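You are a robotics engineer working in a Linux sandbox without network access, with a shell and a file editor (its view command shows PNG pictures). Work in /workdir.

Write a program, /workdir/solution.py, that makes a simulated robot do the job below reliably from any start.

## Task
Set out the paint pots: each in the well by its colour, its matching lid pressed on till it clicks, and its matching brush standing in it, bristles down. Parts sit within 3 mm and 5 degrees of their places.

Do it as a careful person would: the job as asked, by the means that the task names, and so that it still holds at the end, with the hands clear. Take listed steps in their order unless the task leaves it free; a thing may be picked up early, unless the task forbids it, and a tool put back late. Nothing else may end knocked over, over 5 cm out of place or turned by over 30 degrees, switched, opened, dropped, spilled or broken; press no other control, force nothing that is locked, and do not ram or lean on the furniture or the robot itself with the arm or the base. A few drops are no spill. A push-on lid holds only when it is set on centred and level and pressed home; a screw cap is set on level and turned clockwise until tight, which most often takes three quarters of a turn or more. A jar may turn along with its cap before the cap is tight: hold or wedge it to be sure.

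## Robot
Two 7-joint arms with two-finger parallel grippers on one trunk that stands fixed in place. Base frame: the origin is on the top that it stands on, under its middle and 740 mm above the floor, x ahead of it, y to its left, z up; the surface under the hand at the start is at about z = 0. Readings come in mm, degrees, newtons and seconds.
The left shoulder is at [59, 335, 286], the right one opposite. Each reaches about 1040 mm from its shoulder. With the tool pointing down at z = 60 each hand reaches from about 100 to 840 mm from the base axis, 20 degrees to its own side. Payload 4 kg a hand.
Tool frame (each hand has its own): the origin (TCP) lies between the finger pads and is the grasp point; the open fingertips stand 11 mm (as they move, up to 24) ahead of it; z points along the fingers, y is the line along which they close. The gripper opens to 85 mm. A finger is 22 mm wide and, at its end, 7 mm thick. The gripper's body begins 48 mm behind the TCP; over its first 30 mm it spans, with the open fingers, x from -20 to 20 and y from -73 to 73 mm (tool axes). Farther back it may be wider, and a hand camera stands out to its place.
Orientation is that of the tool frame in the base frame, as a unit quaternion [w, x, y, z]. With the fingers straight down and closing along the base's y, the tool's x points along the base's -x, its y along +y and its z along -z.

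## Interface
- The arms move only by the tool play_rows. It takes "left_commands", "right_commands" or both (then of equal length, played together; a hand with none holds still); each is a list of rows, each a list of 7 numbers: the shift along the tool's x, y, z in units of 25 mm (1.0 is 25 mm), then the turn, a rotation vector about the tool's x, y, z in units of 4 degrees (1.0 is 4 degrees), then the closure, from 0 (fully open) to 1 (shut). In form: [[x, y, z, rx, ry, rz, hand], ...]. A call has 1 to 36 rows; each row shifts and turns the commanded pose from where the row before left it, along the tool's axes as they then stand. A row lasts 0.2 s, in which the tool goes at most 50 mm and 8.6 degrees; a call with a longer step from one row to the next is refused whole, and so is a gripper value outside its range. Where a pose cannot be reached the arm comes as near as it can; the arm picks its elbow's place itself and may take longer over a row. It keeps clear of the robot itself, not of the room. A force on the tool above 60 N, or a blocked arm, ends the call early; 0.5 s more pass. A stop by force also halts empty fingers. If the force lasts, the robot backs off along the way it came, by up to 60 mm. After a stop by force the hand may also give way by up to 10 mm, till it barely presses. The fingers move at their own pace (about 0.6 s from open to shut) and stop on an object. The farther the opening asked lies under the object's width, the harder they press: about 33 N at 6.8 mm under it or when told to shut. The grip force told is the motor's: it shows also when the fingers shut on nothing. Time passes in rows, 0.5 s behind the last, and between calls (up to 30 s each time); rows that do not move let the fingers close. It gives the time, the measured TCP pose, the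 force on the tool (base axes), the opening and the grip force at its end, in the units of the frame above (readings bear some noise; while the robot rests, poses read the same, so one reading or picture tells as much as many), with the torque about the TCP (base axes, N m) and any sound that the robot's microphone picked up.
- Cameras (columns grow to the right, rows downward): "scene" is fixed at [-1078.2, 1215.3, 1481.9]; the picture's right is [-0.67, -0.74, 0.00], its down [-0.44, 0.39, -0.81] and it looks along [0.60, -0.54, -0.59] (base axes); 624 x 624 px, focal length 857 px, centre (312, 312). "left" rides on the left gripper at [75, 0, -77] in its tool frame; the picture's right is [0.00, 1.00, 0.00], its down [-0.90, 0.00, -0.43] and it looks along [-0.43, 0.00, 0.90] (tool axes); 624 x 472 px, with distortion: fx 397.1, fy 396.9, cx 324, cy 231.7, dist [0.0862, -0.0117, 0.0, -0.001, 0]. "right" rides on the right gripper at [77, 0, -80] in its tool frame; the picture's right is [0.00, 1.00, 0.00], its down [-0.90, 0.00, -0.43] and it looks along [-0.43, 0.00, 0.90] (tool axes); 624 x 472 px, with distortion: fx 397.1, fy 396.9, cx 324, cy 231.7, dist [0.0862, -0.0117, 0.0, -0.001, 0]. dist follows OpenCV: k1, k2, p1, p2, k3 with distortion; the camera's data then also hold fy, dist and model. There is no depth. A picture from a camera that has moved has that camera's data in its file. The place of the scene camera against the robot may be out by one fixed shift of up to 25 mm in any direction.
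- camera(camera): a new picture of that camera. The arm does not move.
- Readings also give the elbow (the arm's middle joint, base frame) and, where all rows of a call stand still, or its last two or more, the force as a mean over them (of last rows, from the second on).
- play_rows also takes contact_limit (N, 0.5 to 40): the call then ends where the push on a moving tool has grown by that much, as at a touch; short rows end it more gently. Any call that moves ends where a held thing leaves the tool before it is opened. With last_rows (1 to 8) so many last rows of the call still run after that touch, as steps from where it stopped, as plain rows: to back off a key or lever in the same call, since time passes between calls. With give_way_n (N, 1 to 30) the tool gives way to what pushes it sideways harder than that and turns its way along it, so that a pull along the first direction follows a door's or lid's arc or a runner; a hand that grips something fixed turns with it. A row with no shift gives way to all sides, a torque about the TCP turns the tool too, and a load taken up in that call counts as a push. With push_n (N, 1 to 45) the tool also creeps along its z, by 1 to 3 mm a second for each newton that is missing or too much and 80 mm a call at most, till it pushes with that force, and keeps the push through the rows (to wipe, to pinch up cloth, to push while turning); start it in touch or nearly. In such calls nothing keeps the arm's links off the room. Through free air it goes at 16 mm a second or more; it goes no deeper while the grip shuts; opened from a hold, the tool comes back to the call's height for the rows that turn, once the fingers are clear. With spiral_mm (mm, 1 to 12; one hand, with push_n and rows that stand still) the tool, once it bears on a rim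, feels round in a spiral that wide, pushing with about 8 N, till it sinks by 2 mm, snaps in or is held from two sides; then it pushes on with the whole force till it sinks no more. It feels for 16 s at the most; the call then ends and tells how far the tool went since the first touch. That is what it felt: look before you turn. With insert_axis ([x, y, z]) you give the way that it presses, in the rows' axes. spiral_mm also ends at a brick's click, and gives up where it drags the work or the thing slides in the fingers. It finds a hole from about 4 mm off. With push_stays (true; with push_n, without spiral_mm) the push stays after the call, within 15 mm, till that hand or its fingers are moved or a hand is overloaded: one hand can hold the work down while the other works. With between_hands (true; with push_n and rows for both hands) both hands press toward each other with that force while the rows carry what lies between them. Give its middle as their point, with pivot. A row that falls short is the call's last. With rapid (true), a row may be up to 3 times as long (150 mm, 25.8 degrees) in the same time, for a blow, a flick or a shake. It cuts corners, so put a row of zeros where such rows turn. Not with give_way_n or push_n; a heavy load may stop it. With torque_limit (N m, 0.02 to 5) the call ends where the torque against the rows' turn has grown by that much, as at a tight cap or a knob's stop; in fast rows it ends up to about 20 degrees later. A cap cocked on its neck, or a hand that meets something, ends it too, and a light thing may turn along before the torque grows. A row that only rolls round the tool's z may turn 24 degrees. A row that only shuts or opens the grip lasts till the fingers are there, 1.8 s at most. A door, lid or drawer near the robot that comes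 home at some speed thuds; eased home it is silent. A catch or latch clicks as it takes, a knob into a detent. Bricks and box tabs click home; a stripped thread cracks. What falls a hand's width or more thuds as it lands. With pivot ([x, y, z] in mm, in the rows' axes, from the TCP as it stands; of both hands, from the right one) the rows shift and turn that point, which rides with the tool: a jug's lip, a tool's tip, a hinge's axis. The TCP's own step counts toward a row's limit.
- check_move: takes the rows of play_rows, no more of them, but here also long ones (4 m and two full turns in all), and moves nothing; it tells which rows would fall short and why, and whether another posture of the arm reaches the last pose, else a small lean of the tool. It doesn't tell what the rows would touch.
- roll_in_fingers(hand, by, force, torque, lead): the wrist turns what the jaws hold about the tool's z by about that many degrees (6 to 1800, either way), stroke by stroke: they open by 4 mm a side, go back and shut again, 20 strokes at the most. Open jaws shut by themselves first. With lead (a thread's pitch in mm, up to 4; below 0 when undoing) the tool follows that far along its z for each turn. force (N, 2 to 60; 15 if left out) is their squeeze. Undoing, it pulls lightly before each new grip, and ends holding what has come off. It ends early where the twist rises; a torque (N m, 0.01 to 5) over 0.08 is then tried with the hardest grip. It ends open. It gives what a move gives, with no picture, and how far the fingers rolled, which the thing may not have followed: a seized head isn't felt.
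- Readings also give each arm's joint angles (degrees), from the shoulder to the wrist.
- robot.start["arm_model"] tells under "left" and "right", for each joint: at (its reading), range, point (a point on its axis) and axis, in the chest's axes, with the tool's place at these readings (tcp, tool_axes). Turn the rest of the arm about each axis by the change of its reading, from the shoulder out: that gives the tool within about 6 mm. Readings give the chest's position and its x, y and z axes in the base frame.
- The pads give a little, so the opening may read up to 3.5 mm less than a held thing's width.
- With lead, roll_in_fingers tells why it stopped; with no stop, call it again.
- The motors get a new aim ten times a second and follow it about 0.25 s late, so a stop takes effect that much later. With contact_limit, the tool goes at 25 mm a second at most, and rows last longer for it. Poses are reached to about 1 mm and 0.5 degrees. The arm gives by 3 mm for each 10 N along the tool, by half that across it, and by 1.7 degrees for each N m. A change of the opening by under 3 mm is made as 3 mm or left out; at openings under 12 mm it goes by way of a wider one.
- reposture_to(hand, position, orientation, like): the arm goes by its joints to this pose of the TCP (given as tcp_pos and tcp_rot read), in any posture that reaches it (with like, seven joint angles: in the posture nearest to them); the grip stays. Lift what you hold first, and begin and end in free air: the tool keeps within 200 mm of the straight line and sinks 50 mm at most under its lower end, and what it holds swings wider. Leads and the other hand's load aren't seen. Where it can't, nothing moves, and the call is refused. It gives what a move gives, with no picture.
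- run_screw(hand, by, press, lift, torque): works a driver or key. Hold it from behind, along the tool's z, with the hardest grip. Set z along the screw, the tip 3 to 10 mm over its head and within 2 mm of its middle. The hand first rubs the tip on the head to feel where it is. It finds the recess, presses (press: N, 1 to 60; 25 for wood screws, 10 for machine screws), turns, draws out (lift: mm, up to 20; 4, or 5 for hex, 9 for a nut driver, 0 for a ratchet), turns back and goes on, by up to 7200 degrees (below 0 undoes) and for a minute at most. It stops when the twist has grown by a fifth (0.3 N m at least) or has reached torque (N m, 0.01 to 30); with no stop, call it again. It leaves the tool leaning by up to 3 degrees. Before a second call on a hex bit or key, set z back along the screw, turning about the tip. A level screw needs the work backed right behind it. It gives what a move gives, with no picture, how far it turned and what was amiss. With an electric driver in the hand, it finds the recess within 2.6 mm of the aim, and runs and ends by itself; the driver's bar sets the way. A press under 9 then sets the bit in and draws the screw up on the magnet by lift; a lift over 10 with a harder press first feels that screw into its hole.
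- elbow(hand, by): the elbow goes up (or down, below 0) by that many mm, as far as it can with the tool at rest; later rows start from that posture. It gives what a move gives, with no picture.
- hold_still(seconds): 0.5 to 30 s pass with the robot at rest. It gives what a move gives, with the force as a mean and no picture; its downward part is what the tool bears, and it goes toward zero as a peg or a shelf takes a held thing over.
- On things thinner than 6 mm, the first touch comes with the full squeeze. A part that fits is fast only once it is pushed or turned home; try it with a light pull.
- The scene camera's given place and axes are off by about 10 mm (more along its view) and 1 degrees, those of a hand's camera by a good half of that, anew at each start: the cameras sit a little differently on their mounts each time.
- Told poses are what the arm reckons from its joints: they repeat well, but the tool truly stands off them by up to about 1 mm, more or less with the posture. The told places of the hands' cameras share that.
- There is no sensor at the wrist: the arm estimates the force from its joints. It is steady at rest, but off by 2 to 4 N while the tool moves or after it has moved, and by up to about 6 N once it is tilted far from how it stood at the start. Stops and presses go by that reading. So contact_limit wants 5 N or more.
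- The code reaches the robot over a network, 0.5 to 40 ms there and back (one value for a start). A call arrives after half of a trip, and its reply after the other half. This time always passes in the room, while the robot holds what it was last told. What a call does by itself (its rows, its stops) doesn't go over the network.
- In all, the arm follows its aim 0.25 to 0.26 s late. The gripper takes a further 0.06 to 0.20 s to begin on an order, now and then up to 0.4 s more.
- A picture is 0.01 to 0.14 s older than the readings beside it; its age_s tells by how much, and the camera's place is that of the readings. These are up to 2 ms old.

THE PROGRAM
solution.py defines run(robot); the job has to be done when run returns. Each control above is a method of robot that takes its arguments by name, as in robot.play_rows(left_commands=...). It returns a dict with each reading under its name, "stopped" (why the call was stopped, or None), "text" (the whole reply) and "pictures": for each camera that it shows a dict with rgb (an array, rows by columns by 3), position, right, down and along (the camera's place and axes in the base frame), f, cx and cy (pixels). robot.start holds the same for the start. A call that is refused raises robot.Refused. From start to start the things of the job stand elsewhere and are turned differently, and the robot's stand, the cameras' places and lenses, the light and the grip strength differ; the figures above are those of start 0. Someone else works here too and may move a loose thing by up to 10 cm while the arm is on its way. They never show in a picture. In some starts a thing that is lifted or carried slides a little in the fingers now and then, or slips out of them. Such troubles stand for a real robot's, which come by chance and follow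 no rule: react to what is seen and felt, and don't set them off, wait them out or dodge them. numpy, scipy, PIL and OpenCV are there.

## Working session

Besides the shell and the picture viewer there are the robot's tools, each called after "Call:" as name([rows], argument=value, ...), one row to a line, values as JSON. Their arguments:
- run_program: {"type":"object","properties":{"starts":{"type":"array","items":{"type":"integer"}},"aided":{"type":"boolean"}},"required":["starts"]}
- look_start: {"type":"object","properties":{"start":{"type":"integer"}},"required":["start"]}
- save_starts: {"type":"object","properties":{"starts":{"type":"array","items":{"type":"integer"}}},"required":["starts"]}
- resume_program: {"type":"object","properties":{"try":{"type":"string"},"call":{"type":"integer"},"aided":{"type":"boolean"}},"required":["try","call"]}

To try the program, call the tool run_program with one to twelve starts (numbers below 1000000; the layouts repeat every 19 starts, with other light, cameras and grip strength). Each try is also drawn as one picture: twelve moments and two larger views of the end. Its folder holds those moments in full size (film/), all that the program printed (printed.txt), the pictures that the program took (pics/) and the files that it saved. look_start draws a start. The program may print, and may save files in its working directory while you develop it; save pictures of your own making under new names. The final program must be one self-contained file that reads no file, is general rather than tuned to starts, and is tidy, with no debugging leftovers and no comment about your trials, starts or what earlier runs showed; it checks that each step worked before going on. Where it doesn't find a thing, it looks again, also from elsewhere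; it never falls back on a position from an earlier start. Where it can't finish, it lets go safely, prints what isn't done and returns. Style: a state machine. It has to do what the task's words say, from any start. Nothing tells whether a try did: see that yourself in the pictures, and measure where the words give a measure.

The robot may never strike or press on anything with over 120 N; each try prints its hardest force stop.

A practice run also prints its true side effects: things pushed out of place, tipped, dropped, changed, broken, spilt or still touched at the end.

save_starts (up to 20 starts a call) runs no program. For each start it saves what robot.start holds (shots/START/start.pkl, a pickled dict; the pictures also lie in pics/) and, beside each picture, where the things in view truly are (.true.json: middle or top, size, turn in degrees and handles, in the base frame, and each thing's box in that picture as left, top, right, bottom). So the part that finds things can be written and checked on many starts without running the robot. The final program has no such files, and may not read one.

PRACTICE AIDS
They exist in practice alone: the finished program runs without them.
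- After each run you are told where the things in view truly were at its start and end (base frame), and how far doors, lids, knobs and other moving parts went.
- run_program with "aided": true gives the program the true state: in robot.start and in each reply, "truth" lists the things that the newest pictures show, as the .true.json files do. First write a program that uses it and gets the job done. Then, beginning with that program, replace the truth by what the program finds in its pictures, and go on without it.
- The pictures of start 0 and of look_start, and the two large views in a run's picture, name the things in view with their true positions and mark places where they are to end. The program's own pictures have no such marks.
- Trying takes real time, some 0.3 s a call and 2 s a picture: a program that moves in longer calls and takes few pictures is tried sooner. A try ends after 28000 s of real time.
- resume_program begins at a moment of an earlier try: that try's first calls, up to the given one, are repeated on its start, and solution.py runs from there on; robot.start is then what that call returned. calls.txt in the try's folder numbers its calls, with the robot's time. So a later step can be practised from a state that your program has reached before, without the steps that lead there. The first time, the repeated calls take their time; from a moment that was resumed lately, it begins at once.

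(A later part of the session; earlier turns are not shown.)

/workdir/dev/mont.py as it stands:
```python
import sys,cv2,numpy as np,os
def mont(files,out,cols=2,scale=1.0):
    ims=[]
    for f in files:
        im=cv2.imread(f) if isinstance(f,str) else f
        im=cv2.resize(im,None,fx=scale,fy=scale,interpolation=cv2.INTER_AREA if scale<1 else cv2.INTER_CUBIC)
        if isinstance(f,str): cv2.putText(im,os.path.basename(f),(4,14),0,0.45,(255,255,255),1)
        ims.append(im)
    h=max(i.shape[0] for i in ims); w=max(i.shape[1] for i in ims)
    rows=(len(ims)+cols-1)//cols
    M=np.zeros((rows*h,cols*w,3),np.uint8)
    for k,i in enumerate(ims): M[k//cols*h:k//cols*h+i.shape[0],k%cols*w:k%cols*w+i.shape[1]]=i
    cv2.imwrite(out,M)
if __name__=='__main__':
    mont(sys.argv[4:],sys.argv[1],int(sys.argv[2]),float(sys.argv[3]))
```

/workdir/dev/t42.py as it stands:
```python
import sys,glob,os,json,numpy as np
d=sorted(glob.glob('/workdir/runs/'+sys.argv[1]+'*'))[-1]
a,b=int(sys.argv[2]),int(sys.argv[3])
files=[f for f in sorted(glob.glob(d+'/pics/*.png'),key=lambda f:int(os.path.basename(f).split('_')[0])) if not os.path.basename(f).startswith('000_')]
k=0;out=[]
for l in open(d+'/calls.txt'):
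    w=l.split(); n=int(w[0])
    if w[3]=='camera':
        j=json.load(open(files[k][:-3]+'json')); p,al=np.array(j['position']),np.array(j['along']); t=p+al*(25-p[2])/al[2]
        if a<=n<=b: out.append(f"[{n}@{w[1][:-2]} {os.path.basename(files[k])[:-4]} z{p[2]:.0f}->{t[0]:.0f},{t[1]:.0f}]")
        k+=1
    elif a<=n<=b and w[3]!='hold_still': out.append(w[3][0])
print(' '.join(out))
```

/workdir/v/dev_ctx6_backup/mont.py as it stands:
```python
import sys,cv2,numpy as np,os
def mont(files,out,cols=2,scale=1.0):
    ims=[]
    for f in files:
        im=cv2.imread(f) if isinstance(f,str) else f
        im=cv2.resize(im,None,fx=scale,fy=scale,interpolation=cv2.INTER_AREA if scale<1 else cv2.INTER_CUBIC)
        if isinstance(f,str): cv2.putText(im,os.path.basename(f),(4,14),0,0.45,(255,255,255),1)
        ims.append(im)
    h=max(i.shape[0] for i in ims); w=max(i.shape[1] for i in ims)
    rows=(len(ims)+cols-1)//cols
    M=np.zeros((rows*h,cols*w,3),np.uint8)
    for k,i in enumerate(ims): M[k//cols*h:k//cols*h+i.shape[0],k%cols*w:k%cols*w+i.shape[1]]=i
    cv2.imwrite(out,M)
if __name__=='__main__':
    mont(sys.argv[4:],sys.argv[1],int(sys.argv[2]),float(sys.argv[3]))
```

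View /workdir/v/a.png

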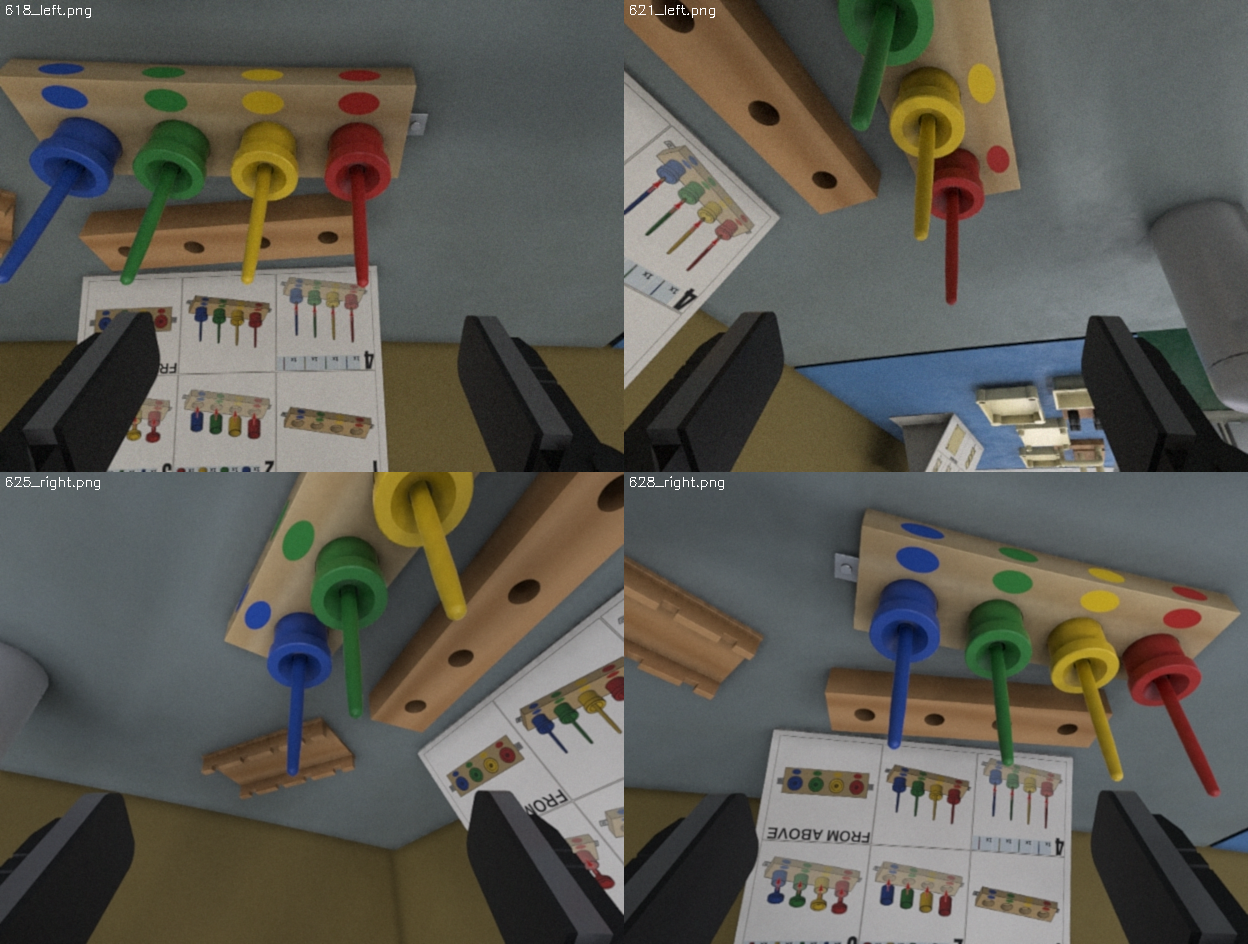

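```bash
cd /workdir; for s in 1025 1026 1029; do echo $s; python3 dev/t42.py 035_start$s 85 290; done; cat dev/ul.py
```

```text
1025
[85@164 107_right z432->261,-438] r [88@169 111_right z432->414,-87] r r [92@180 116_left z278->396,279] r r r p [98@194 123_right z188->394,245] p p p p r [105@205 131_right z223->247,77] p [108@209 134_right z164->265,99] p p p p p p [116@217 143_right z188->258,88] r r r [121@228 149_left z276->287,432] r p [125@232 153_left z168->300,417] p p p p p r p [134@244 163_left z482->122,175] r [137@248 166_left z471->167,399] r [140@251 169_left z482->383,341] r [143@254 172_left z482->495,98] r [146@257 176_left z482->659,322] r [149@262 179_left z437->246,10] r r p [154@273 185_right z483->150,-152] r [157@277 188_right z438->208,-442] r [160@281 191_right z482->383,-341] r [163@284 194_right z483->495,-100] r r [167@294 199_right z437->720,-262] r [170@298 202_right z437->251,26] r [173@303 205_right z433->248,-355] r [176@307 209_right z432->359,-35] r r r [181@326 215_left z277->286,431] r [184@332 218_left z276->302,371] r p [188@339 223_left z167->301,417] p p p p r [195@350 230_left z207->214,49] p [198@354 233_left z146->253,14] p p p p [204@360 240_left z164->251,18] r p [208@365 244_left z245->118,408] r r r r p [215@383 252_right z142->113,391] p p p p p r r r p [226@399 263_right z482->61,-143] r [229@407 267_right z438->165,-398] r [232@410 270_right z483->383,-341] r [235@413 273_right z482->494,-98] r r [239@423 277_right z437->722,-260] r [242@427 280_right z438->252,23] r r r [247@439 286_left z482->150,152] r [250@445 289_left z483->200,445] r [253@449 292_left z482->419,375] r [256@453 295_left z482->531,105] r [259@456 299_left z482->666,332] r [262@462 302_left z437->247,9] r r [266@474 306_right z433->260,-439] r [269@479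 309_right z433->411,-87] r r [273@492 314_left z243->120,408] r [276@496 317_left z276->126,352] r r r r p [283@516 325_right z142->113,392] p p p p r r
1026
[85@165 108_right z431->245,-414] r [88@169 112_right z431->370,-112] r r [92@182 117_left z277->373,204] r r r p [98@192 124_right z186->366,170] p p p p r [105@202 132_right z222->274,79] p [108@207 135_right z162->253,97] p p p p p p [116@214 144_right z187->262,90] r r r [121@222 149_left z276->427,387] r r p [126@234 155_left z187->427,352] p p p p r r p [135@250 165_left z482->97,175] r [138@254 169_left z482->168,375] r [141@257 172_left z482->384,315] r [144@261 175_left z482->478,83] r [147@264 178_left z483->655,286] r [150@267 181_left z437->247,-14] r r p [155@279 187_right z481->150,-153] r [158@285 190_right z481->198,-446] r [161@289 193_right z481->418,-374] r [164@292 197_right z482->532,-104] r [167@296 200_right z481->666,-332] r [170@302 203_right z436->248,-10] r [173@308 207_right z431->212,-341] r [176@311 210_right z431->317,-73] r r r [181@331 216_left z276->437,383] r [184@338 219_left z277->394,339] r p [188@345 224_left z188->428,349] p p p p r r p [197@359 233_left z482->97,175] r [200@364 237_left z482->168,375] r [203@367 240_left z482->384,317] r [206@371 243_left z482->474,70] r [209@375 246_left z482->654,286] r [212@379 249_left z437->250,-12] r r [216@390 254_right z481->151,-151] r [219@396 257_right z481->200,-444] r [222@400 260_right z481->419,-376] r [225@403 263_right z481->533,-104] r [228@407 266_right z481->666,-333] r [231@413 270_right z436->247,-10] r [234@419 273_right z431->213,-342] r [237@422 276_right z431->317,-72] r r r [242@443 282_left z241->465,83] r [245@452 285_left z240->400,119] r p [249@482 290_left z194->424,48] p p p p r r [257@496 298_left z209->509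,441] p p p p p p r p [267@512 309_left z240->513,391] r [270@519 312_left z199->578,455] r r r r p [277@538 320_right z216->575,438] p p p p r r [285@554 328_right z179->204,-89] p [288@558 331_right z118->244,-17] p p
1029
r [87@149 109_right z432->451,-16] r r [91@163 114_left z276->446,284] r r r p [97@178 121_right z188->426,256] p p p p p r r r p [108@194 134_right z482->61,-143] r r [112@200 138_right z482->174,-365] r [115@204 142_right z482->388,-304] r [118@207 145_right z483->469,-59] r [121@210 148_right z482->659,-274] r [124@214 152_right z482->254,-33] r r [128@223 156_left z483->150,154] r [131@229 160_left z483->201,444] r [134@233 163_left z482->419,376] r [137@236 166_left z482->532,104] r [140@240 169_left z483->676,339] r [143@244 173_left z482->323,32] r r [147@251 177_right z432->221,-325] r [150@256 181_right z433->449,-16] r r [154@270 186_left z200->481,359] r [157@276 189_left z200->421,281] r r p [162@288 195_left z220->435,283] p p p p r p [170@302 204_left z483->156,141] r [173@308 207_left z483->200,445] r [176@312 210_left z483->420,376] r [179@315 213_left z483->531,104] r [182@318 217_left z482->677,340] r [185@322 220_left z483->324,33] r r [189@327 224_right z482->151,-152] r [192@332 227_right z472->221,-441] r [195@335 231_right z483->418,-374] r [198@339 234_right z483->530,-104] r [201@343 237_right z483->674,-338] r [204@347 240_right z482->324,-33] r [207@353 243_right z432->242,-318] r [210@357 247_right z433->450,-15] r r [214@370 251_left z277->441,286] r [217@377 255_left z277->387,256] r r r p [223@395 261_right z188->422,257] p p p p r [230@406 269_right z224->293,134] p [233@410 272_right z164->320,145] p p p p p [240@417 279_right z188->309,140] r r r [245@428 285_left z277->361,436] r p [249@434 289_left z188->378,407] p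 p p p p r p [258@446 299_left z483->134,169] r [261@452 302_left z483->199,446] r [264@456 305_left z483->419,375] r [267@460 308_left z482->532,104] r [270@463 311_left z483->678,341] r [273@466 314_left z483->323,34] r r p [278@473 320_right z482->149,-152] r [281@477 323_right z472->222,-441] r [284@481 326_right z483->416,-374] r [287@484 329_right z483->531,-104] r [290@487 332_right z483->676,-341]
# unaided run loader (no dbg.pkl): pictures from png+json, calibrated on the first views
from rl import *
import json
class URun:
    def __init__(s,pat):
        s.dir=sorted(glob.glob('/workdir/runs/'+pat+'*'))[-1]
        s.files=[f for f in sorted(glob.glob(s.dir+'/pics/*.png'),key=lambda f:int(os.path.basename(f).split('_')[0])) if not os.path.basename(f).startswith('000_')]
        s.calls=[int(l.split()[0]) for l in open(s.dir+'/calls.txt') if 'camera' in l]
        s.cams={h:Camera() for h in HANDS}; s.scene=Scene()
    def pic(s,k,opening=85):
        f=s.files[k]; d=json.load(open(f[:-3]+'json')); hand=f[:-4].split('_')[-1]
        d['rgb']=cv2.imread(f)[...,::-1].copy()
        r,dn,al=(np.array(d[x]) for x in('right','down','along'))
        tool=np.c_[unit(-.9*dn-.43*al),r,unit(-.43*dn+.9*al)]
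        p=Picture(d,s.cams[hand],np.array(d['position'])-tool@CAMERA_PLACE,tool,opening); p.n=int(os.path.basename(f).split('_')[0]); p.hand=hand; return p
    def calib(s):
        P=[s.pic(k) for k in range(16)]
        for h in HANDS:
            Q=[p for p in P if p.hand==h]
            while not find_tray(Q[0],s.scene): Q.pop(0)
            for n in range(2,7): a=calibrate(Q[:n],s.scene,[20,20,3])
        return s
```

Call:
run_program(starts=[1030,1031,1032,1033,1034,1035,1036,1037,1038,1039])

```text
start 1030: the program ran to its end; ended at 1182 s after 761 calls; force stops 0; side effects: none; picture: runs/036_start1030/film.png
truly, at the start (base frame, mm): red paint pot middle [354.0, 84.0, 30.0], turned -99.0 degrees; red chubby brush middle [293.0, -577.0, 24.0], turned -118.0 degrees; yellow paint pot middle [225.0, 301.0, 30.0], turned 85.0 degrees; yellow chubby brush middle [363.0, -445.0, 24.0], turned -118.0 degrees; green paint pot middle [55.0, 194.0, 30.0], turned 141.0 degrees; green chubby brush middle [316.0, -533.0, 24.0], turned -118.0 degrees; blue paint pot middle [166.0, -54.0, 30.0], turned 145.0 degrees; blue chubby brush middle [339.0, -491.0, 24.0], turned -118.0 degrees; red funnel lid middle [452.0, -91.0, 29.0], turned -90.0 degrees; yellow funnel lid middle [451.0, -251.0, 29.0], turned -90.0 degrees; green funnel lid middle [446.0, 63.0, 20.0], turned -136.0 degrees; blue funnel lid middle [451.0, -171.0, 29.0], turned -90.0 degrees; brush rest middle [328.0, -512.0, 13.0], turned -118.0 degrees; lid block middle [452.0, -131.0, 19.0], turned -90.0 degrees; leaflet middle [654.0, -198.0, 133.0], turned -94.0 degrees
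truly, at the end (base frame, mm): red paint pot middle [310.0, -60.0, 38.0], turned -120.0 degrees; red chubby brush middle [310.0, -60.0, 98.0], turned 72.0 degrees; yellow paint pot middle [310.0, -140.0, 38.0], turned 14.0 degrees; yellow chubby brush middle [310.0, -140.0, 98.0], turned -55.0 degrees; green paint pot middle [310.0, -220.0, 38.0], turned 22.0 degrees; green chubby brush middle [310.0, -220.0, 98.0], turned -113.0 degrees; blue paint pot middle [310.0, -300.0, 38.0], turned 104.0 degrees; blue chubby brush middle [310.0, -300.0, 98.0], turned 157.0 degrees; red funnel lid middle [310.0, -60.0, 50.0], turned -89.0 degrees; yellow funnel lid middle [310.0, -140.0, 50.0], turned -91.0 degrees; green funnel lid middle [310.0, -220.0, 50.0], turned 21.0 degrees; blue funnel lid middle [310.0, -300.0, 50.0], turned -91.0 degrees
something on the table has moved
All four paint pots are set out.

start 1031: the program ran to its end; ended at 1264 s after 809 calls; force stops 0; side effects: none; picture: runs/036_start1031/film.png
truly, at the start (base frame, mm): red paint pot middle [387.0, 145.0, 30.0], turned 162.0 degrees; red chubby brush middle [188.0, -423.0, 24.0], turned -122.0 degrees; yellow paint pot middle [237.0, 248.0, 30.0], turned -31.0 degrees; yellow chubby brush middle [267.0, -295.0, 24.0], turned -122.0 degrees; green paint pot middle [247.0, 365.0, 30.0], turned 46.0 degrees; green chubby brush middle [214.0, -380.0, 24.0], turned -122.0 degrees; blue paint pot middle [140.0, 51.0, 30.0], turned 93.0 degrees; blue chubby brush middle [240.0, -339.0, 24.0], turned -122.0 degrees; red funnel lid middle [384.0, -9.0, 28.0], turned -113.0 degrees; yellow funnel lid middle [384.0, -142.0, 28.0], turned 6.0 degrees; green funnel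 lid middle [493.0, 61.0, 20.0], turned -139.0 degrees; blue funnel lid middle [476.0, -71.0, 28.0], turned -35.0 degrees; brush rest middle [227.0, -359.0, 13.0], turned -122.0 degrees; lid block middle [430.0, -80.0, 19.0], turned -90.0 degrees; leaflet middle [666.0, -146.0, 133.0], turned -91.0 degrees
truly, at the end (base frame, mm): red paint pot middle [310.0, 40.0, 38.0], turned 142.0 degrees; red chubby brush middle [311.0, 42.0, 98.0], turned -33.0 degrees; yellow paint pot middle [310.0, -40.0, 38.0], turned -81.0 degrees; yellow chubby brush middle [309.0, -40.0, 98.0], turned 122.0 degrees; green paint pot middle [310.0, -120.0, 38.0], turned 66.0 degrees; green chubby brush middle [310.0, -120.0, 98.0], turned 90.0 degrees; blue chubby brush middle [309.0, -199.0, 98.0], turned 75.0 degrees; red funnel lid middle [310.0, 40.0, 50.0], turned -113.0 degrees; yellow funnel lid middle [310.0, -40.0, 50.0], turned -13.0 degrees; green funnel lid middle [310.0, -120.0, 51.0], turned 147.0 degrees; blue funnel lid middle [310.0, -200.0, 50.0], turned -34.0 degrees
All four paint pots are set out.

start 1032: the program ran to its end; ended at 989 s after 653 calls; force stops 0; side effects: none; picture: runs/036_start1032/film.png
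truly, at the start (base frame, mm): red paint pot middle [440.0, 48.0, 30.0], turned 121.0 degrees; red chubby brush middle [249.0, -552.0, 24.0], turned -55.0 degrees; yellow paint pot middle [451.0, 142.0, 30.0], turned -113.0 degrees; yellow chubby brush middle [163.0, -429.0, 24.0], turned -55.0 degrees; green paint pot middle [268.0, 299.0, 30.0], turned -155.0 degrees; green chubby brush middle [220.0, -511.0, 24.0], turned -55.0 degrees; blue paint pot middle [171.0, 136.0, 30.0], turned -82.0 degrees; blue chubby brush middle [193.0, -471.0, 24.0], turned -55.0 degrees; red funnel lid middle [461.0, -200.0, 29.0], turned -93.0 degrees; yellow funnel lid middle [453.0, -360.0, 29.0], turned -93.0 degrees; green funnel lid middle [466.0, -120.0, 29.0], turned -93.0 degrees; blue funnel lid middle [457.0, -280.0, 29.0], turned -93.0 degrees; brush rest middle [207.0, -491.0, 13.0], turned -55.0 degrees; lid block middle [459.0, -240.0, 19.0], turned -93.0 degrees; leaflet middle [648.0, -148.0, 133.0], turned -96.0 degrees
truly, at the end (base frame, mm): red paint pot middle [310.0, -60.0, 38.0], turned 121.0 degrees; red chubby brush middle [311.0, -60.0, 98.0], turned -136.0 degrees; yellow paint pot middle [310.0, -140.0, 38.0], turned -113.0 degrees; yellow chubby brush middle [310.0, -141.0, 98.0], turned -110.0 degrees; green paint pot middle [310.0, -220.0, 38.0], turned 75.0 degrees; green chubby brush middle [310.0, -220.0, 98.0], turned -130.0 degrees; blue paint pot middle [310.0, -300.0, 38.0], turned -71.0 degrees; blue chubby brush middle [312.0, -300.0, 98.0], turned -163.0 degrees; red funnel lid middle [310.0, -60.0, 50.0], turned -43.0 degrees; yellow funnel lid middle [310.0, -140.0, 50.0], turned -13.0 degrees; green funnel lid middle [310.0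, -220.0, 50.0], turned -94.0 degrees; blue funnel lid middle [310.0, -300.0, 50.0], turned -73.0 degrees
All four paint pots are set out.

start 1033: the program ran to its end; ended at 1110 s after 659 calls; force stops 0; side effects: none; picture: runs/036_start1033/film.png
truly, at the start (base frame, mm): red paint pot middle [337.0, 322.0, 30.0], turned -26.0 degrees; red chubby brush middle [294.0, -372.0, 24.0], turned -92.0 degrees; yellow paint pot middle [418.0, 476.0, 30.0], turned -34.0 degrees; yellow chubby brush middle [300.0, -222.0, 24.0], turned -92.0 degrees; green paint pot middle [153.0, 365.0, 30.0], turned 5.0 degrees; green chubby brush middle [296.0, -322.0, 24.0], turned -92.0 degrees; blue paint pot middle [161.0, 210.0, 30.0], turned 9.0 degrees; blue chubby brush middle [298.0, -274.0, 24.0], turned -92.0 degrees; red funnel lid middle [401.0, 134.0, 29.0], turned -83.0 degrees; yellow funnel lid middle [413.0, -94.0, 20.0], turned 147.0 degrees; green funnel lid middle [391.0, 213.0, 29.0], turned -83.0 degrees; blue funnel lid middle [476.0, 3.0, 20.0], turned 133.0 degrees; lid block middle [405.0, 94.0, 19.0], turned -83.0 degrees; leaflet middle [637.0, 28.0, 133.0], turned -92.0 degrees; brush rest middle [297.0, -298.0, 13.0], turned -92.0 degrees
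truly, at the end (base frame, mm): red paint pot middle [310.0, 140.0, 38.0], turned -16.0 degrees; red chubby brush middle [310.0, 140.0, 98.0], turned 138.0 degrees; yellow paint pot middle [310.0, 60.0, 38.0], turned -34.0 degrees; yellow chubby brush middle [311.0, 61.0, 98.0], turned 131.0 degrees; green paint pot middle [310.0, -20.0, 38.0], turned -5.0 degrees; green chubby brush middle [309.0, -20.0, 98.0], turned 124.0 degrees; blue paint pot middle [310.0, -100.0, 38.0], turned 0.0 degrees; blue chubby brush middle [310.0, -100.0, 98.0], turned 95.0 degrees; red funnel lid middle [310.0, 140.0, 50.0], turned -82.0 degrees; yellow funnel lid middle [310.0, 60.0, 50.0], turned 173.0 degrees; green funnel lid middle [310.0, -20.0, 50.0], turned -113.0 degrees; blue funnel lid middle [310.0, -100.0, 50.0], turned 165.0 degrees
something on the table has moved
All four paint pots are set out.

start 1034: the program ran to its end; ended at 1420 s after 910 calls; force stops 0; side effects: none; picture: runs/036_start1034/film.png
truly, at the start (base frame, mm): red paint pot middle [399.0, 241.0, 30.0], turned 92.0 degrees; red chubby brush middle [225.0, -406.0, 24.0], turned -117.0 degrees; yellow paint pot middle [358.0, 414.0, 30.0], turned -137.0 degrees; yellow chubby brush middle [293.0, -272.0, 24.0], turned -117.0 degrees; green paint pot middle [196.0, 380.0, 30.0], turned -61.0 degrees; green chubby brush middle [248.0, -361.0, 24.0], turned -117.0 degrees; blue chubby brush middle [270.0, -318.0, 24.0], turned -117.0 degrees; red funnel lid middle [410.0, 64.0, 29.0], turned -94.0 degrees; yellow funnel lid middle [451.0, -244.0, 23.0], turned 32.0 degrees; green funnel lid middle [416.0, 144.0, 29.0], turned -94.0 degrees; blue funnel lid middle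 [457.0, -93.0, 20.0], turned -139.0 degrees; leaflet middle [631.0, -74.0, 133.0], turned -90.0 degrees; lid block middle [408.0, 24.0, 19.0], turned -94.0 degrees; brush rest middle [259.0, -340.0, 13.0], turned -117.0 degrees
truly, at the end (base frame, mm): red paint pot middle [310.0, 140.0, 38.0], turned 135.0 degrees; red chubby brush middle [311.0, 139.0, 98.0], turned -29.0 degrees; yellow paint pot middle [310.0, 60.0, 38.0], turned 104.0 degrees; yellow chubby brush middle [310.0, 60.0, 98.0], turned 133.0 degrees; green paint pot middle [310.0, -20.0, 38.0], turned -41.0 degrees; green chubby brush middle [310.0, -21.0, 98.0], turned 117.0 degrees; red funnel lid middle [310.0, 140.0, 50.0], turned -84.0 degrees; yellow funnel lid middle [310.0, 60.0, 50.0], turned 82.0 degrees; green funnel lid middle [310.0, -20.0, 50.0], turned -105.0 degrees; blue funnel lid middle [310.0, -100.0, 50.0], turned -104.0 degrees
stand blue brush: it does not stay upright
All four paint pots are set out.

start 1035: the program ran to its end; ended at 996 s after 613 calls; force stops 0; side effects: none; picture: runs/036_start1035/film.png
truly, at the start (base frame, mm): red paint pot middle [464.0, 256.0, 30.0], turned -83.0 degrees; red chubby brush middle [223.0, -398.0, 24.0], turned -120.0 degrees; yellow paint pot middle [406.0, 381.0, 30.0], turned -132.0 degrees; yellow chubby brush middle [298.0, -268.0, 24.0], turned -120.0 degrees; green paint pot middle [361.0, 297.0, 30.0], turned -86.0 degrees; green chubby brush middle [248.0, -355.0, 24.0], turned -120.0 degrees; blue paint pot middle [136.0, 150.0, 30.0], turned -50.0 degrees; blue chubby brush middle [272.0, -313.0, 24.0], turned -120.0 degrees; red funnel lid middle [415.0, 46.0, 29.0], turned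 -88.0 degrees; yellow funnel lid middle [472.0, -182.0, 23.0], turned 167.0 degrees; green funnel lid middle [479.0, 138.0, 20.0], turned 79.0 degrees; blue funnel lid middle [479.0, -72.0, 20.0], turned -106.0 degrees; lid block middle [416.0, 6.0, 19.0], turned -88.0 degrees; leaflet middle [672.0, 32.0, 133.0], turned -92.0 degrees; brush rest middle [260.0, -334.0, 13.0], turned -120.0 degrees
truly, at the end (base frame, mm): red paint pot middle [310.0, 140.0, 38.0], turned -133.0 degrees; red chubby brush middle [309.0, 140.0, 98.0], turned -22.0 degrees; yellow paint pot middle [310.0, 60.0, 38.0], turned 159.0 degrees; yellow chubby brush middle [310.0, 60.0, 98.0], turned 134.0 degrees; green paint pot middle [310.0, -20.0, 38.0], turned -96.0 degrees; green chubby brush middle [309.0, -19.0, 98.0], turned 114.0 degrees; blue paint pot middle [310.0, -100.0, 38.0], turned -69.0 degrees; blue chubby brush middle [309.0, -100.0, 98.0], turned 94.0 degrees; red funnel lid middle [310.0, 140.0, 50.0], turned -88.0 degrees; yellow funnel lid middle [310.0, 60.0, 50.0], turned -134.0 degrees; green funnel lid middle [310.0, -20.0, 50.0], turned 63.0 degrees; blue funnel lid middle [310.0, -100.0, 50.0], turned -116.0 degrees
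All four paint pots are set out.

start 1036: the program ran to its end; ended at 1147 s after 678 calls; force stops 0; side effects: none; picture: runs/036_start1036/film.png
truly, at the start (base frame, mm): red paint pot middle [300.0, 283.0, 30.0], turned -163.0 degrees; red chubby brush middle [244.0, -368.0, 24.0], turned -75.0 degrees; yellow paint pot middle [368.0, 378.0, 30.0], turned 54.0 degrees; yellow chubby brush middle [204.0, -224.0, 24.0], turned -75.0 degrees; green paint pot middle [87.0, 443.0, 30.0], turned 58.0 degrees; green chubby brush middle [231.0, -320.0, 24.0], turned -75.0 degrees; blue chubby brush middle [218.0, -274.0, 24.0], turned -75.0 degrees; red funnel lid middle [362.0, 100.0, 29.0], turned -95.0 degrees; yellow funnel lid middle [412.0, -69.0, 20.0], turned -154.0 degrees; green funnel lid middle [400.0, 273.0, 23.0], turned 28.0 degrees; blue funnel lid middle [355.0, 20.0, 29.0], turned -95.0 degrees; leaflet middle [587.0, 179.0, 133.0], turned -93.0 degrees; lid block middle [358.0, 60.0, 19.0], turned -95.0 degrees; brush rest middle [224.0, -297.0, 13.0], turned -75.0 degrees
truly, at the end (base frame, mm): red paint pot middle [260.0, 190.0, 38.0], turned -134.0 degrees; red chubby brush middle [259.0, 189.0, 98.0], turned -28.0 degrees; yellow paint pot middle [260.0, 110.0, 38.0], turned 64.0 degrees; yellow chubby brush middle [260.0, 109.0, 98.0], turned 141.0 degrees; green paint pot middle [260.0, 30.0, 38.0], turned 6.0 degrees; green chubby brush middle [261.0, 31.0, 98.0], turned -170.0 degrees; blue paint pot middle [260.0, -50.0, 38.0], turned 43.0 degrees; blue chubby brush middle [261.0, -49.0, 98.0], turned 72.0 degrees; red funnel lid middle [260.0, 190.0, 50.0], turned -77.0 degrees; yellow funnel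 lid middle [260.0, 110.0, 50.0], turned -123.0 degrees; green funnel lid middle [260.0, 30.0, 50.0], turned -42.0 degrees; blue funnel lid middle [260.0, -50.0, 50.0], turned -126.0 degrees
carry green brush: it cannot be set down as it is held
carry green brush: it cannot be set down as it is held
All four paint pots are set out.

start 1037: the program ran to its end; ended at 1467 s after 938 calls; force stops 0; side effects: none; picture: runs/036_start1037/film.png
truly, at the start (base frame, mm): red paint pot middle [389.0, 86.0, 30.0], turned -88.0 degrees; red chubby brush middle [253.0, -572.0, 24.0], turned -72.0 degrees; yellow paint pot middle [511.0, 90.0, 30.0], turned 50.0 degrees; yellow chubby brush middle [206.0, -430.0, 24.0], turned -72.0 degrees; green paint pot middle [167.0, 157.0, 30.0], turned -115.0 degrees; green chubby brush middle [237.0, -525.0, 24.0], turned -72.0 degrees; blue paint pot middle [135.0, -45.0, 30.0], turned 104.0 degrees; blue chubby brush middle [222.0, -479.0, 24.0], turned -72.0 degrees; red funnel lid middle [396.0, -167.0, 29.0], turned -88.0 degrees; yellow funnel lid middle [505.0, -339.0, 23.0], turned 0.0 degrees; green funnel lid middle [494.0, -59.0, 23.0], turned 175.0 degrees; blue funnel lid middle [398.0, -247.0, 29.0], turned -88.0 degrees; leaflet middle [660.0, -249.0, 133.0], turned -87.0 degrees; brush rest middle [229.0, -502.0, 13.0], turned -72.0 degrees; lid block middle [397.0, -207.0, 19.0], turned -88.0 degrees
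truly, at the end (base frame, mm): red paint pot middle [310.0, -60.0, 38.0], turned -117.0 degrees; yellow paint pot middle [310.0, -140.0, 38.0], turned 0.0 degrees; yellow chubby brush middle [310.0, -140.0, 98.0], turned -107.0 degrees; green paint pot middle [310.0, -220.0, 38.0], turned -112.0 degrees; green chubby brush middle [311.0, -221.0, 98.0], turned -136.0 degrees; blue paint pot middle [310.0, -300.0, 38.0], turned 124.0 degrees; blue chubby brush middle [310.0, -299.0, 98.0], turned -164.0 degrees; red funnel lid middle [310.0, -60.0, 50.0], turned -80.0 degrees; yellow funnel lid middle [310.0, -140.0, 50.0], turned 72.0 degrees; green funnel lid middle [310.0, -220.0, 50.0], turned 175.0 degrees; blue funnel lid middle [310.0, -300.0, 50.0], turned -96.0 degrees
something on the table has moved
pick green pot: it did not come up with the hand
something on the table has moved
All four paint pots are set out.

start 1038: the program ran to its end; ended at 1082 s after 676 calls; force stops 0; side effects: none; picture: runs/036_start1038/film.png
truly, at the start (base frame, mm): red paint pot middle [366.0, 261.0, 30.0], turned 160.0 degrees; red chubby brush middle [403.0, -349.0, 24.0], turned -70.0 degrees; yellow paint pot middle [282.0, 272.0, 30.0], turned 128.0 degrees; yellow chubby brush middle [352.0, -208.0, 24.0], turned -70.0 degrees; green paint pot middle [254.0, 445.0, 30.0], turned 17.0 degrees; green chubby brush middle [386.0, -302.0, 24.0], turned -70.0 degrees; blue paint pot middle [161.0, 257.0, 30.0], turned 93.0 degrees; blue chubby brush middle [370.0, -257.0, 24.0], turned -70.0 degrees; red funnel lid middle [463.0, 84.0, 20.0], turned -43.0 degrees; yellow funnel lid middle [402.0, -100.0, 29.0], turned -88.0 degrees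; green funnel lid middle [394.0, 140.0, 29.0], turned -88.0 degrees; blue funnel lid middle [399.0, -20.0, 29.0], turned -88.0 degrees; lid block middle [398.0, 20.0, 19.0], turned -88.0 degrees; leaflet middle [637.0, 8.0, 133.0], turned -95.0 degrees; brush rest middle [378.0, -280.0, 13.0], turned -70.0 degrees
truly, at the end (base frame, mm): red paint pot middle [310.0, 140.0, 38.0], turned -171.0 degrees; red chubby brush middle [309.0, 141.0, 98.0], turned -22.0 degrees; yellow paint pot middle [310.0, 60.0, 38.0], turned 159.0 degrees; yellow chubby brush middle [311.0, 60.0, 98.0], turned -57.0 degrees; green paint pot middle [310.0, -20.0, 38.0], turned -13.0 degrees; green chubby brush middle [311.0, -20.0, 98.0], turned -54.0 degrees; blue paint pot middle [310.0, -100.0, 38.0], turned 48.0 degrees; blue chubby brush middle [310.0, -100.0, 98.0], turned -75.0 degrees; red funnel lid middle [310.0, 140.0, 50.0], turned 3.0 degrees; yellow funnel lid middle [310.0, 60.0, 50.0], turned -86.0 degrees; green funnel lid middle [310.0, -20.0, 50.0], turned -129.0 degrees; blue funnel lid middle [310.0, -100.0, 50.0], turned -108.0 degrees
pick blue pot: it did not come up with the hand
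All four paint pots are set out.

start 1039: the program ran to its end; ended at 1094 s after 648 calls; force stops 0; side effects: none; picture: runs/036_start1039/film.png
truly, at the start (base frame, mm): red paint pot middle [320.0, 194.0, 30.0], turned 28.0 degrees; red chubby brush middle [160.0, -548.0, 24.0], turned -95.0 degrees; yellow paint pot middle [346.0, 307.0, 30.0], turned -99.0 degrees; yellow chubby brush middle [173.0, -399.0, 24.0], turned -95.0 degrees; green paint pot middle [53.0, 192.0, 30.0], turned -160.0 degrees; green chubby brush middle [164.0, -498.0, 24.0], turned -95.0 degrees; blue paint pot middle [182.0, 159.0, 30.0], turned -130.0 degrees; red funnel lid middle [400.0, -49.0, 23.0], turned -89.0 degrees; yellow funnel lid middle [330.0, -250.0, 29.0], turned -90.0 degrees; green funnel lid middle [292.0, 112.0, 23.0], turned 97.0 degrees; blue funnel lid middle [330.0, -170.0, 29.0], turned -90.0 degrees; leaflet middle [554.0, -85.0, 133.0], turned -88.0 degrees; lid block middle [330.0, -130.0, 19.0], turned -90.0 degrees; brush rest middle [166.0, -474.0, 13.0], turned -95.0 degrees
truly, at the end (base frame, mm): red paint pot middle [210.0, -10.0, 38.0], turned -17.0 degrees; red chubby brush middle [212.0, -9.0, 98.0], turned -117.0 degrees; yellow paint pot middle [210.0, -90.0, 38.0], turned -89.0 degrees; yellow chubby brush middle [212.0, -89.0, 98.0], turned -102.0 degrees; green paint pot middle [210.0, -170.0, 38.0], turned 110.0 degrees; green chubby brush middle [212.0, -170.0, 98.0], turned -119.0 degrees; blue paint pot middle [210.0, -250.0, 38.0], turned -108.0 degrees; blue chubby brush middle [211.0, -249.0, 98.0], turned -128.0 degrees; red funnel lid middle [210.0, -10.0, 50.0], turned -60.0 degrees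; yellow funnel lid middle [210.0, -90.0, 50.0], turned -59.0 degrees; green funnel lid middle [210.0, -170.0, 50.0], turned 97.0 degrees; blue funnel lid middle [210.0, -250.0, 50.0], turned -90.0 degrees
carry blue pot: the left arm was stopped: stopped (left hand): the held thing left the tool; the commanded pose is now the measured one
All four paint pots are set out.
```

```bash
cd /workdir; f(){ ls runs/036_start$1/pics/*.png | awk -F/ '{split($NF,a,"_"); print a[1]+0, $0}' | sort -n | cut -d' ' -f2 | tail -4; }; python3 dev/mont.py v/a.png 4 0.75 $(f 1031) $(f 1034) $(f 1037); ls runs/036_start1034 runs/036_start1034/film; cat dev/rl.py
```

```text
runs/036_start1034:
calls.txt
film
film.png
pics
printed.txt
solution.py

runs/036_start1034/film:
00_0s.png
01_39s.png
02_88s.png
03_129s.png
04_226s.png
05_321s.png
06_507s.png
07_696s.png
08_865s.png
09_1018s.png
10_1252s.png
11_1420s.png
import pickle,glob,os,sys,cv2,numpy as np
sys.path.insert(0,'/workdir/dev')
from lib import *
np.set_printoptions(precision=1,suppress=True,linewidth=200)
NAME={'pot':'paint pot','lid':'funnel lid','brush':'chubby brush'}
class Run:
    def __init__(s,pat):
        s.dir=sorted(glob.glob('/workdir/runs/'+pat+'*'))[-1]
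        s.d=pickle.load(open(s.dir+'/dbg.pkl','rb'))
        fs=[f for f in sorted(glob.glob(s.dir+'/pics/*.png'),key=lambda f:int(os.path.basename(f).split('_')[0])) if not os.path.basename(f).startswith('000_')]
        s.shots={}
        for sh,f in zip(s.d['shots'],fs[-len(s.d['shots']):]): sh['file']=f; s.shots[sh['n']]=sh
        s.scene=Scene(**{k:v for k,v in s.d['scene'].items() if k!='parts'})
        s.scene.parts={k:Pose(**v) for k,v in s.d['scene']['parts'].items()}
    def pic(s,n):
        sh=s.shots[n]; cam=Camera(); cam.grey=sh['grey']; cam.error=sh['error']
        p=Picture(dict(sh['shot'],rgb=cv2.imread(sh['file'])[...,::-1].copy()),cam,*sh['pose'],sh['opening']); p.n=n; p.truth=sh['truth']
        return p
    def true(s,n,key): return s.shots[n]['truth'].get(key[1]+' '+NAME[key[0]])
def full(p):
    return (np.clip(p.rgb*0.5,0,1)**0.7*255).astype(np.uint8)[...,::-1].copy()
def draw(im,p,key,pose,solids=(),reach=3,M=None):
    M=np.array([[1,0,0],[0,1,0.]]) if M is None else M
    o,R=in_camera(p.position,p.axes,pose.centre,swing(UP,pose.axis))
    pts,edge,nrm,found=p.edges(part_pieces(key),o,R,reach,solids)
    for u,e,f in zip(p.project(o+pts@R.T),edge,found):
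        cv2.circle(im,tuple(np.round((M@np.r_[u,1])*4).astype(int)),3,(255,255,255) if f else (255,0,255),-1,cv2.LINE_AA,2)
        if f: cv2.circle(im,tuple(np.round((M@np.r_[e,1])*4).astype(int)),3,(255,255,0),-1,cv2.LINE_AA,2)
    return im
def overlay(p,key,pose,solids=(),size=300,span=None,reach=3):
    c=p.pixels(pose.centre); d=np.linalg.norm(pose.centre-p.position)
    r=(span or (90 if key[0]=='brush' else 48))*397/d; k=size/(2*r)
    M=np.array([[k,0,size/2-k*c[0]],[0,k,size/2-k*c[1]]])
    im=cv2.warpAffine(full(p),M,(size,size),flags=cv2.INTER_CUBIC)
    if reach: draw(im,p,key,pose,solids,reach,M)
    cv2.putText(im,str(getattr(p,'n','')),(4,14),0,0.45,(255,255,255),1)
    return im
def sheet(ims,cols,f='/workdir/v/a.png'):
    ims=list(ims); ims+=[0*ims[0]]*(-len(ims)%cols); cv2.imwrite(f,np.vstack([np.hstack(ims[i:i+cols]) for i in range(0,len(ims),cols)]))
if __name__=='__main__':   # rl.py run scale cols n...
    r=Run(sys.argv[1]); sc=float(sys.argv[2]); ims=[]
    for n in sys.argv[4:]:
        im=cv2.resize(cv2.imread(r.shots[int(n)]['file']),None,fx=sc,fy=sc,interpolation=cv2.INTER_AREA); cv2.putText(im,n,(4,14),0,0.5,(255,255,255),1); ims.append(im)
    sheet(ims,int(sys.argv[3]))
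```

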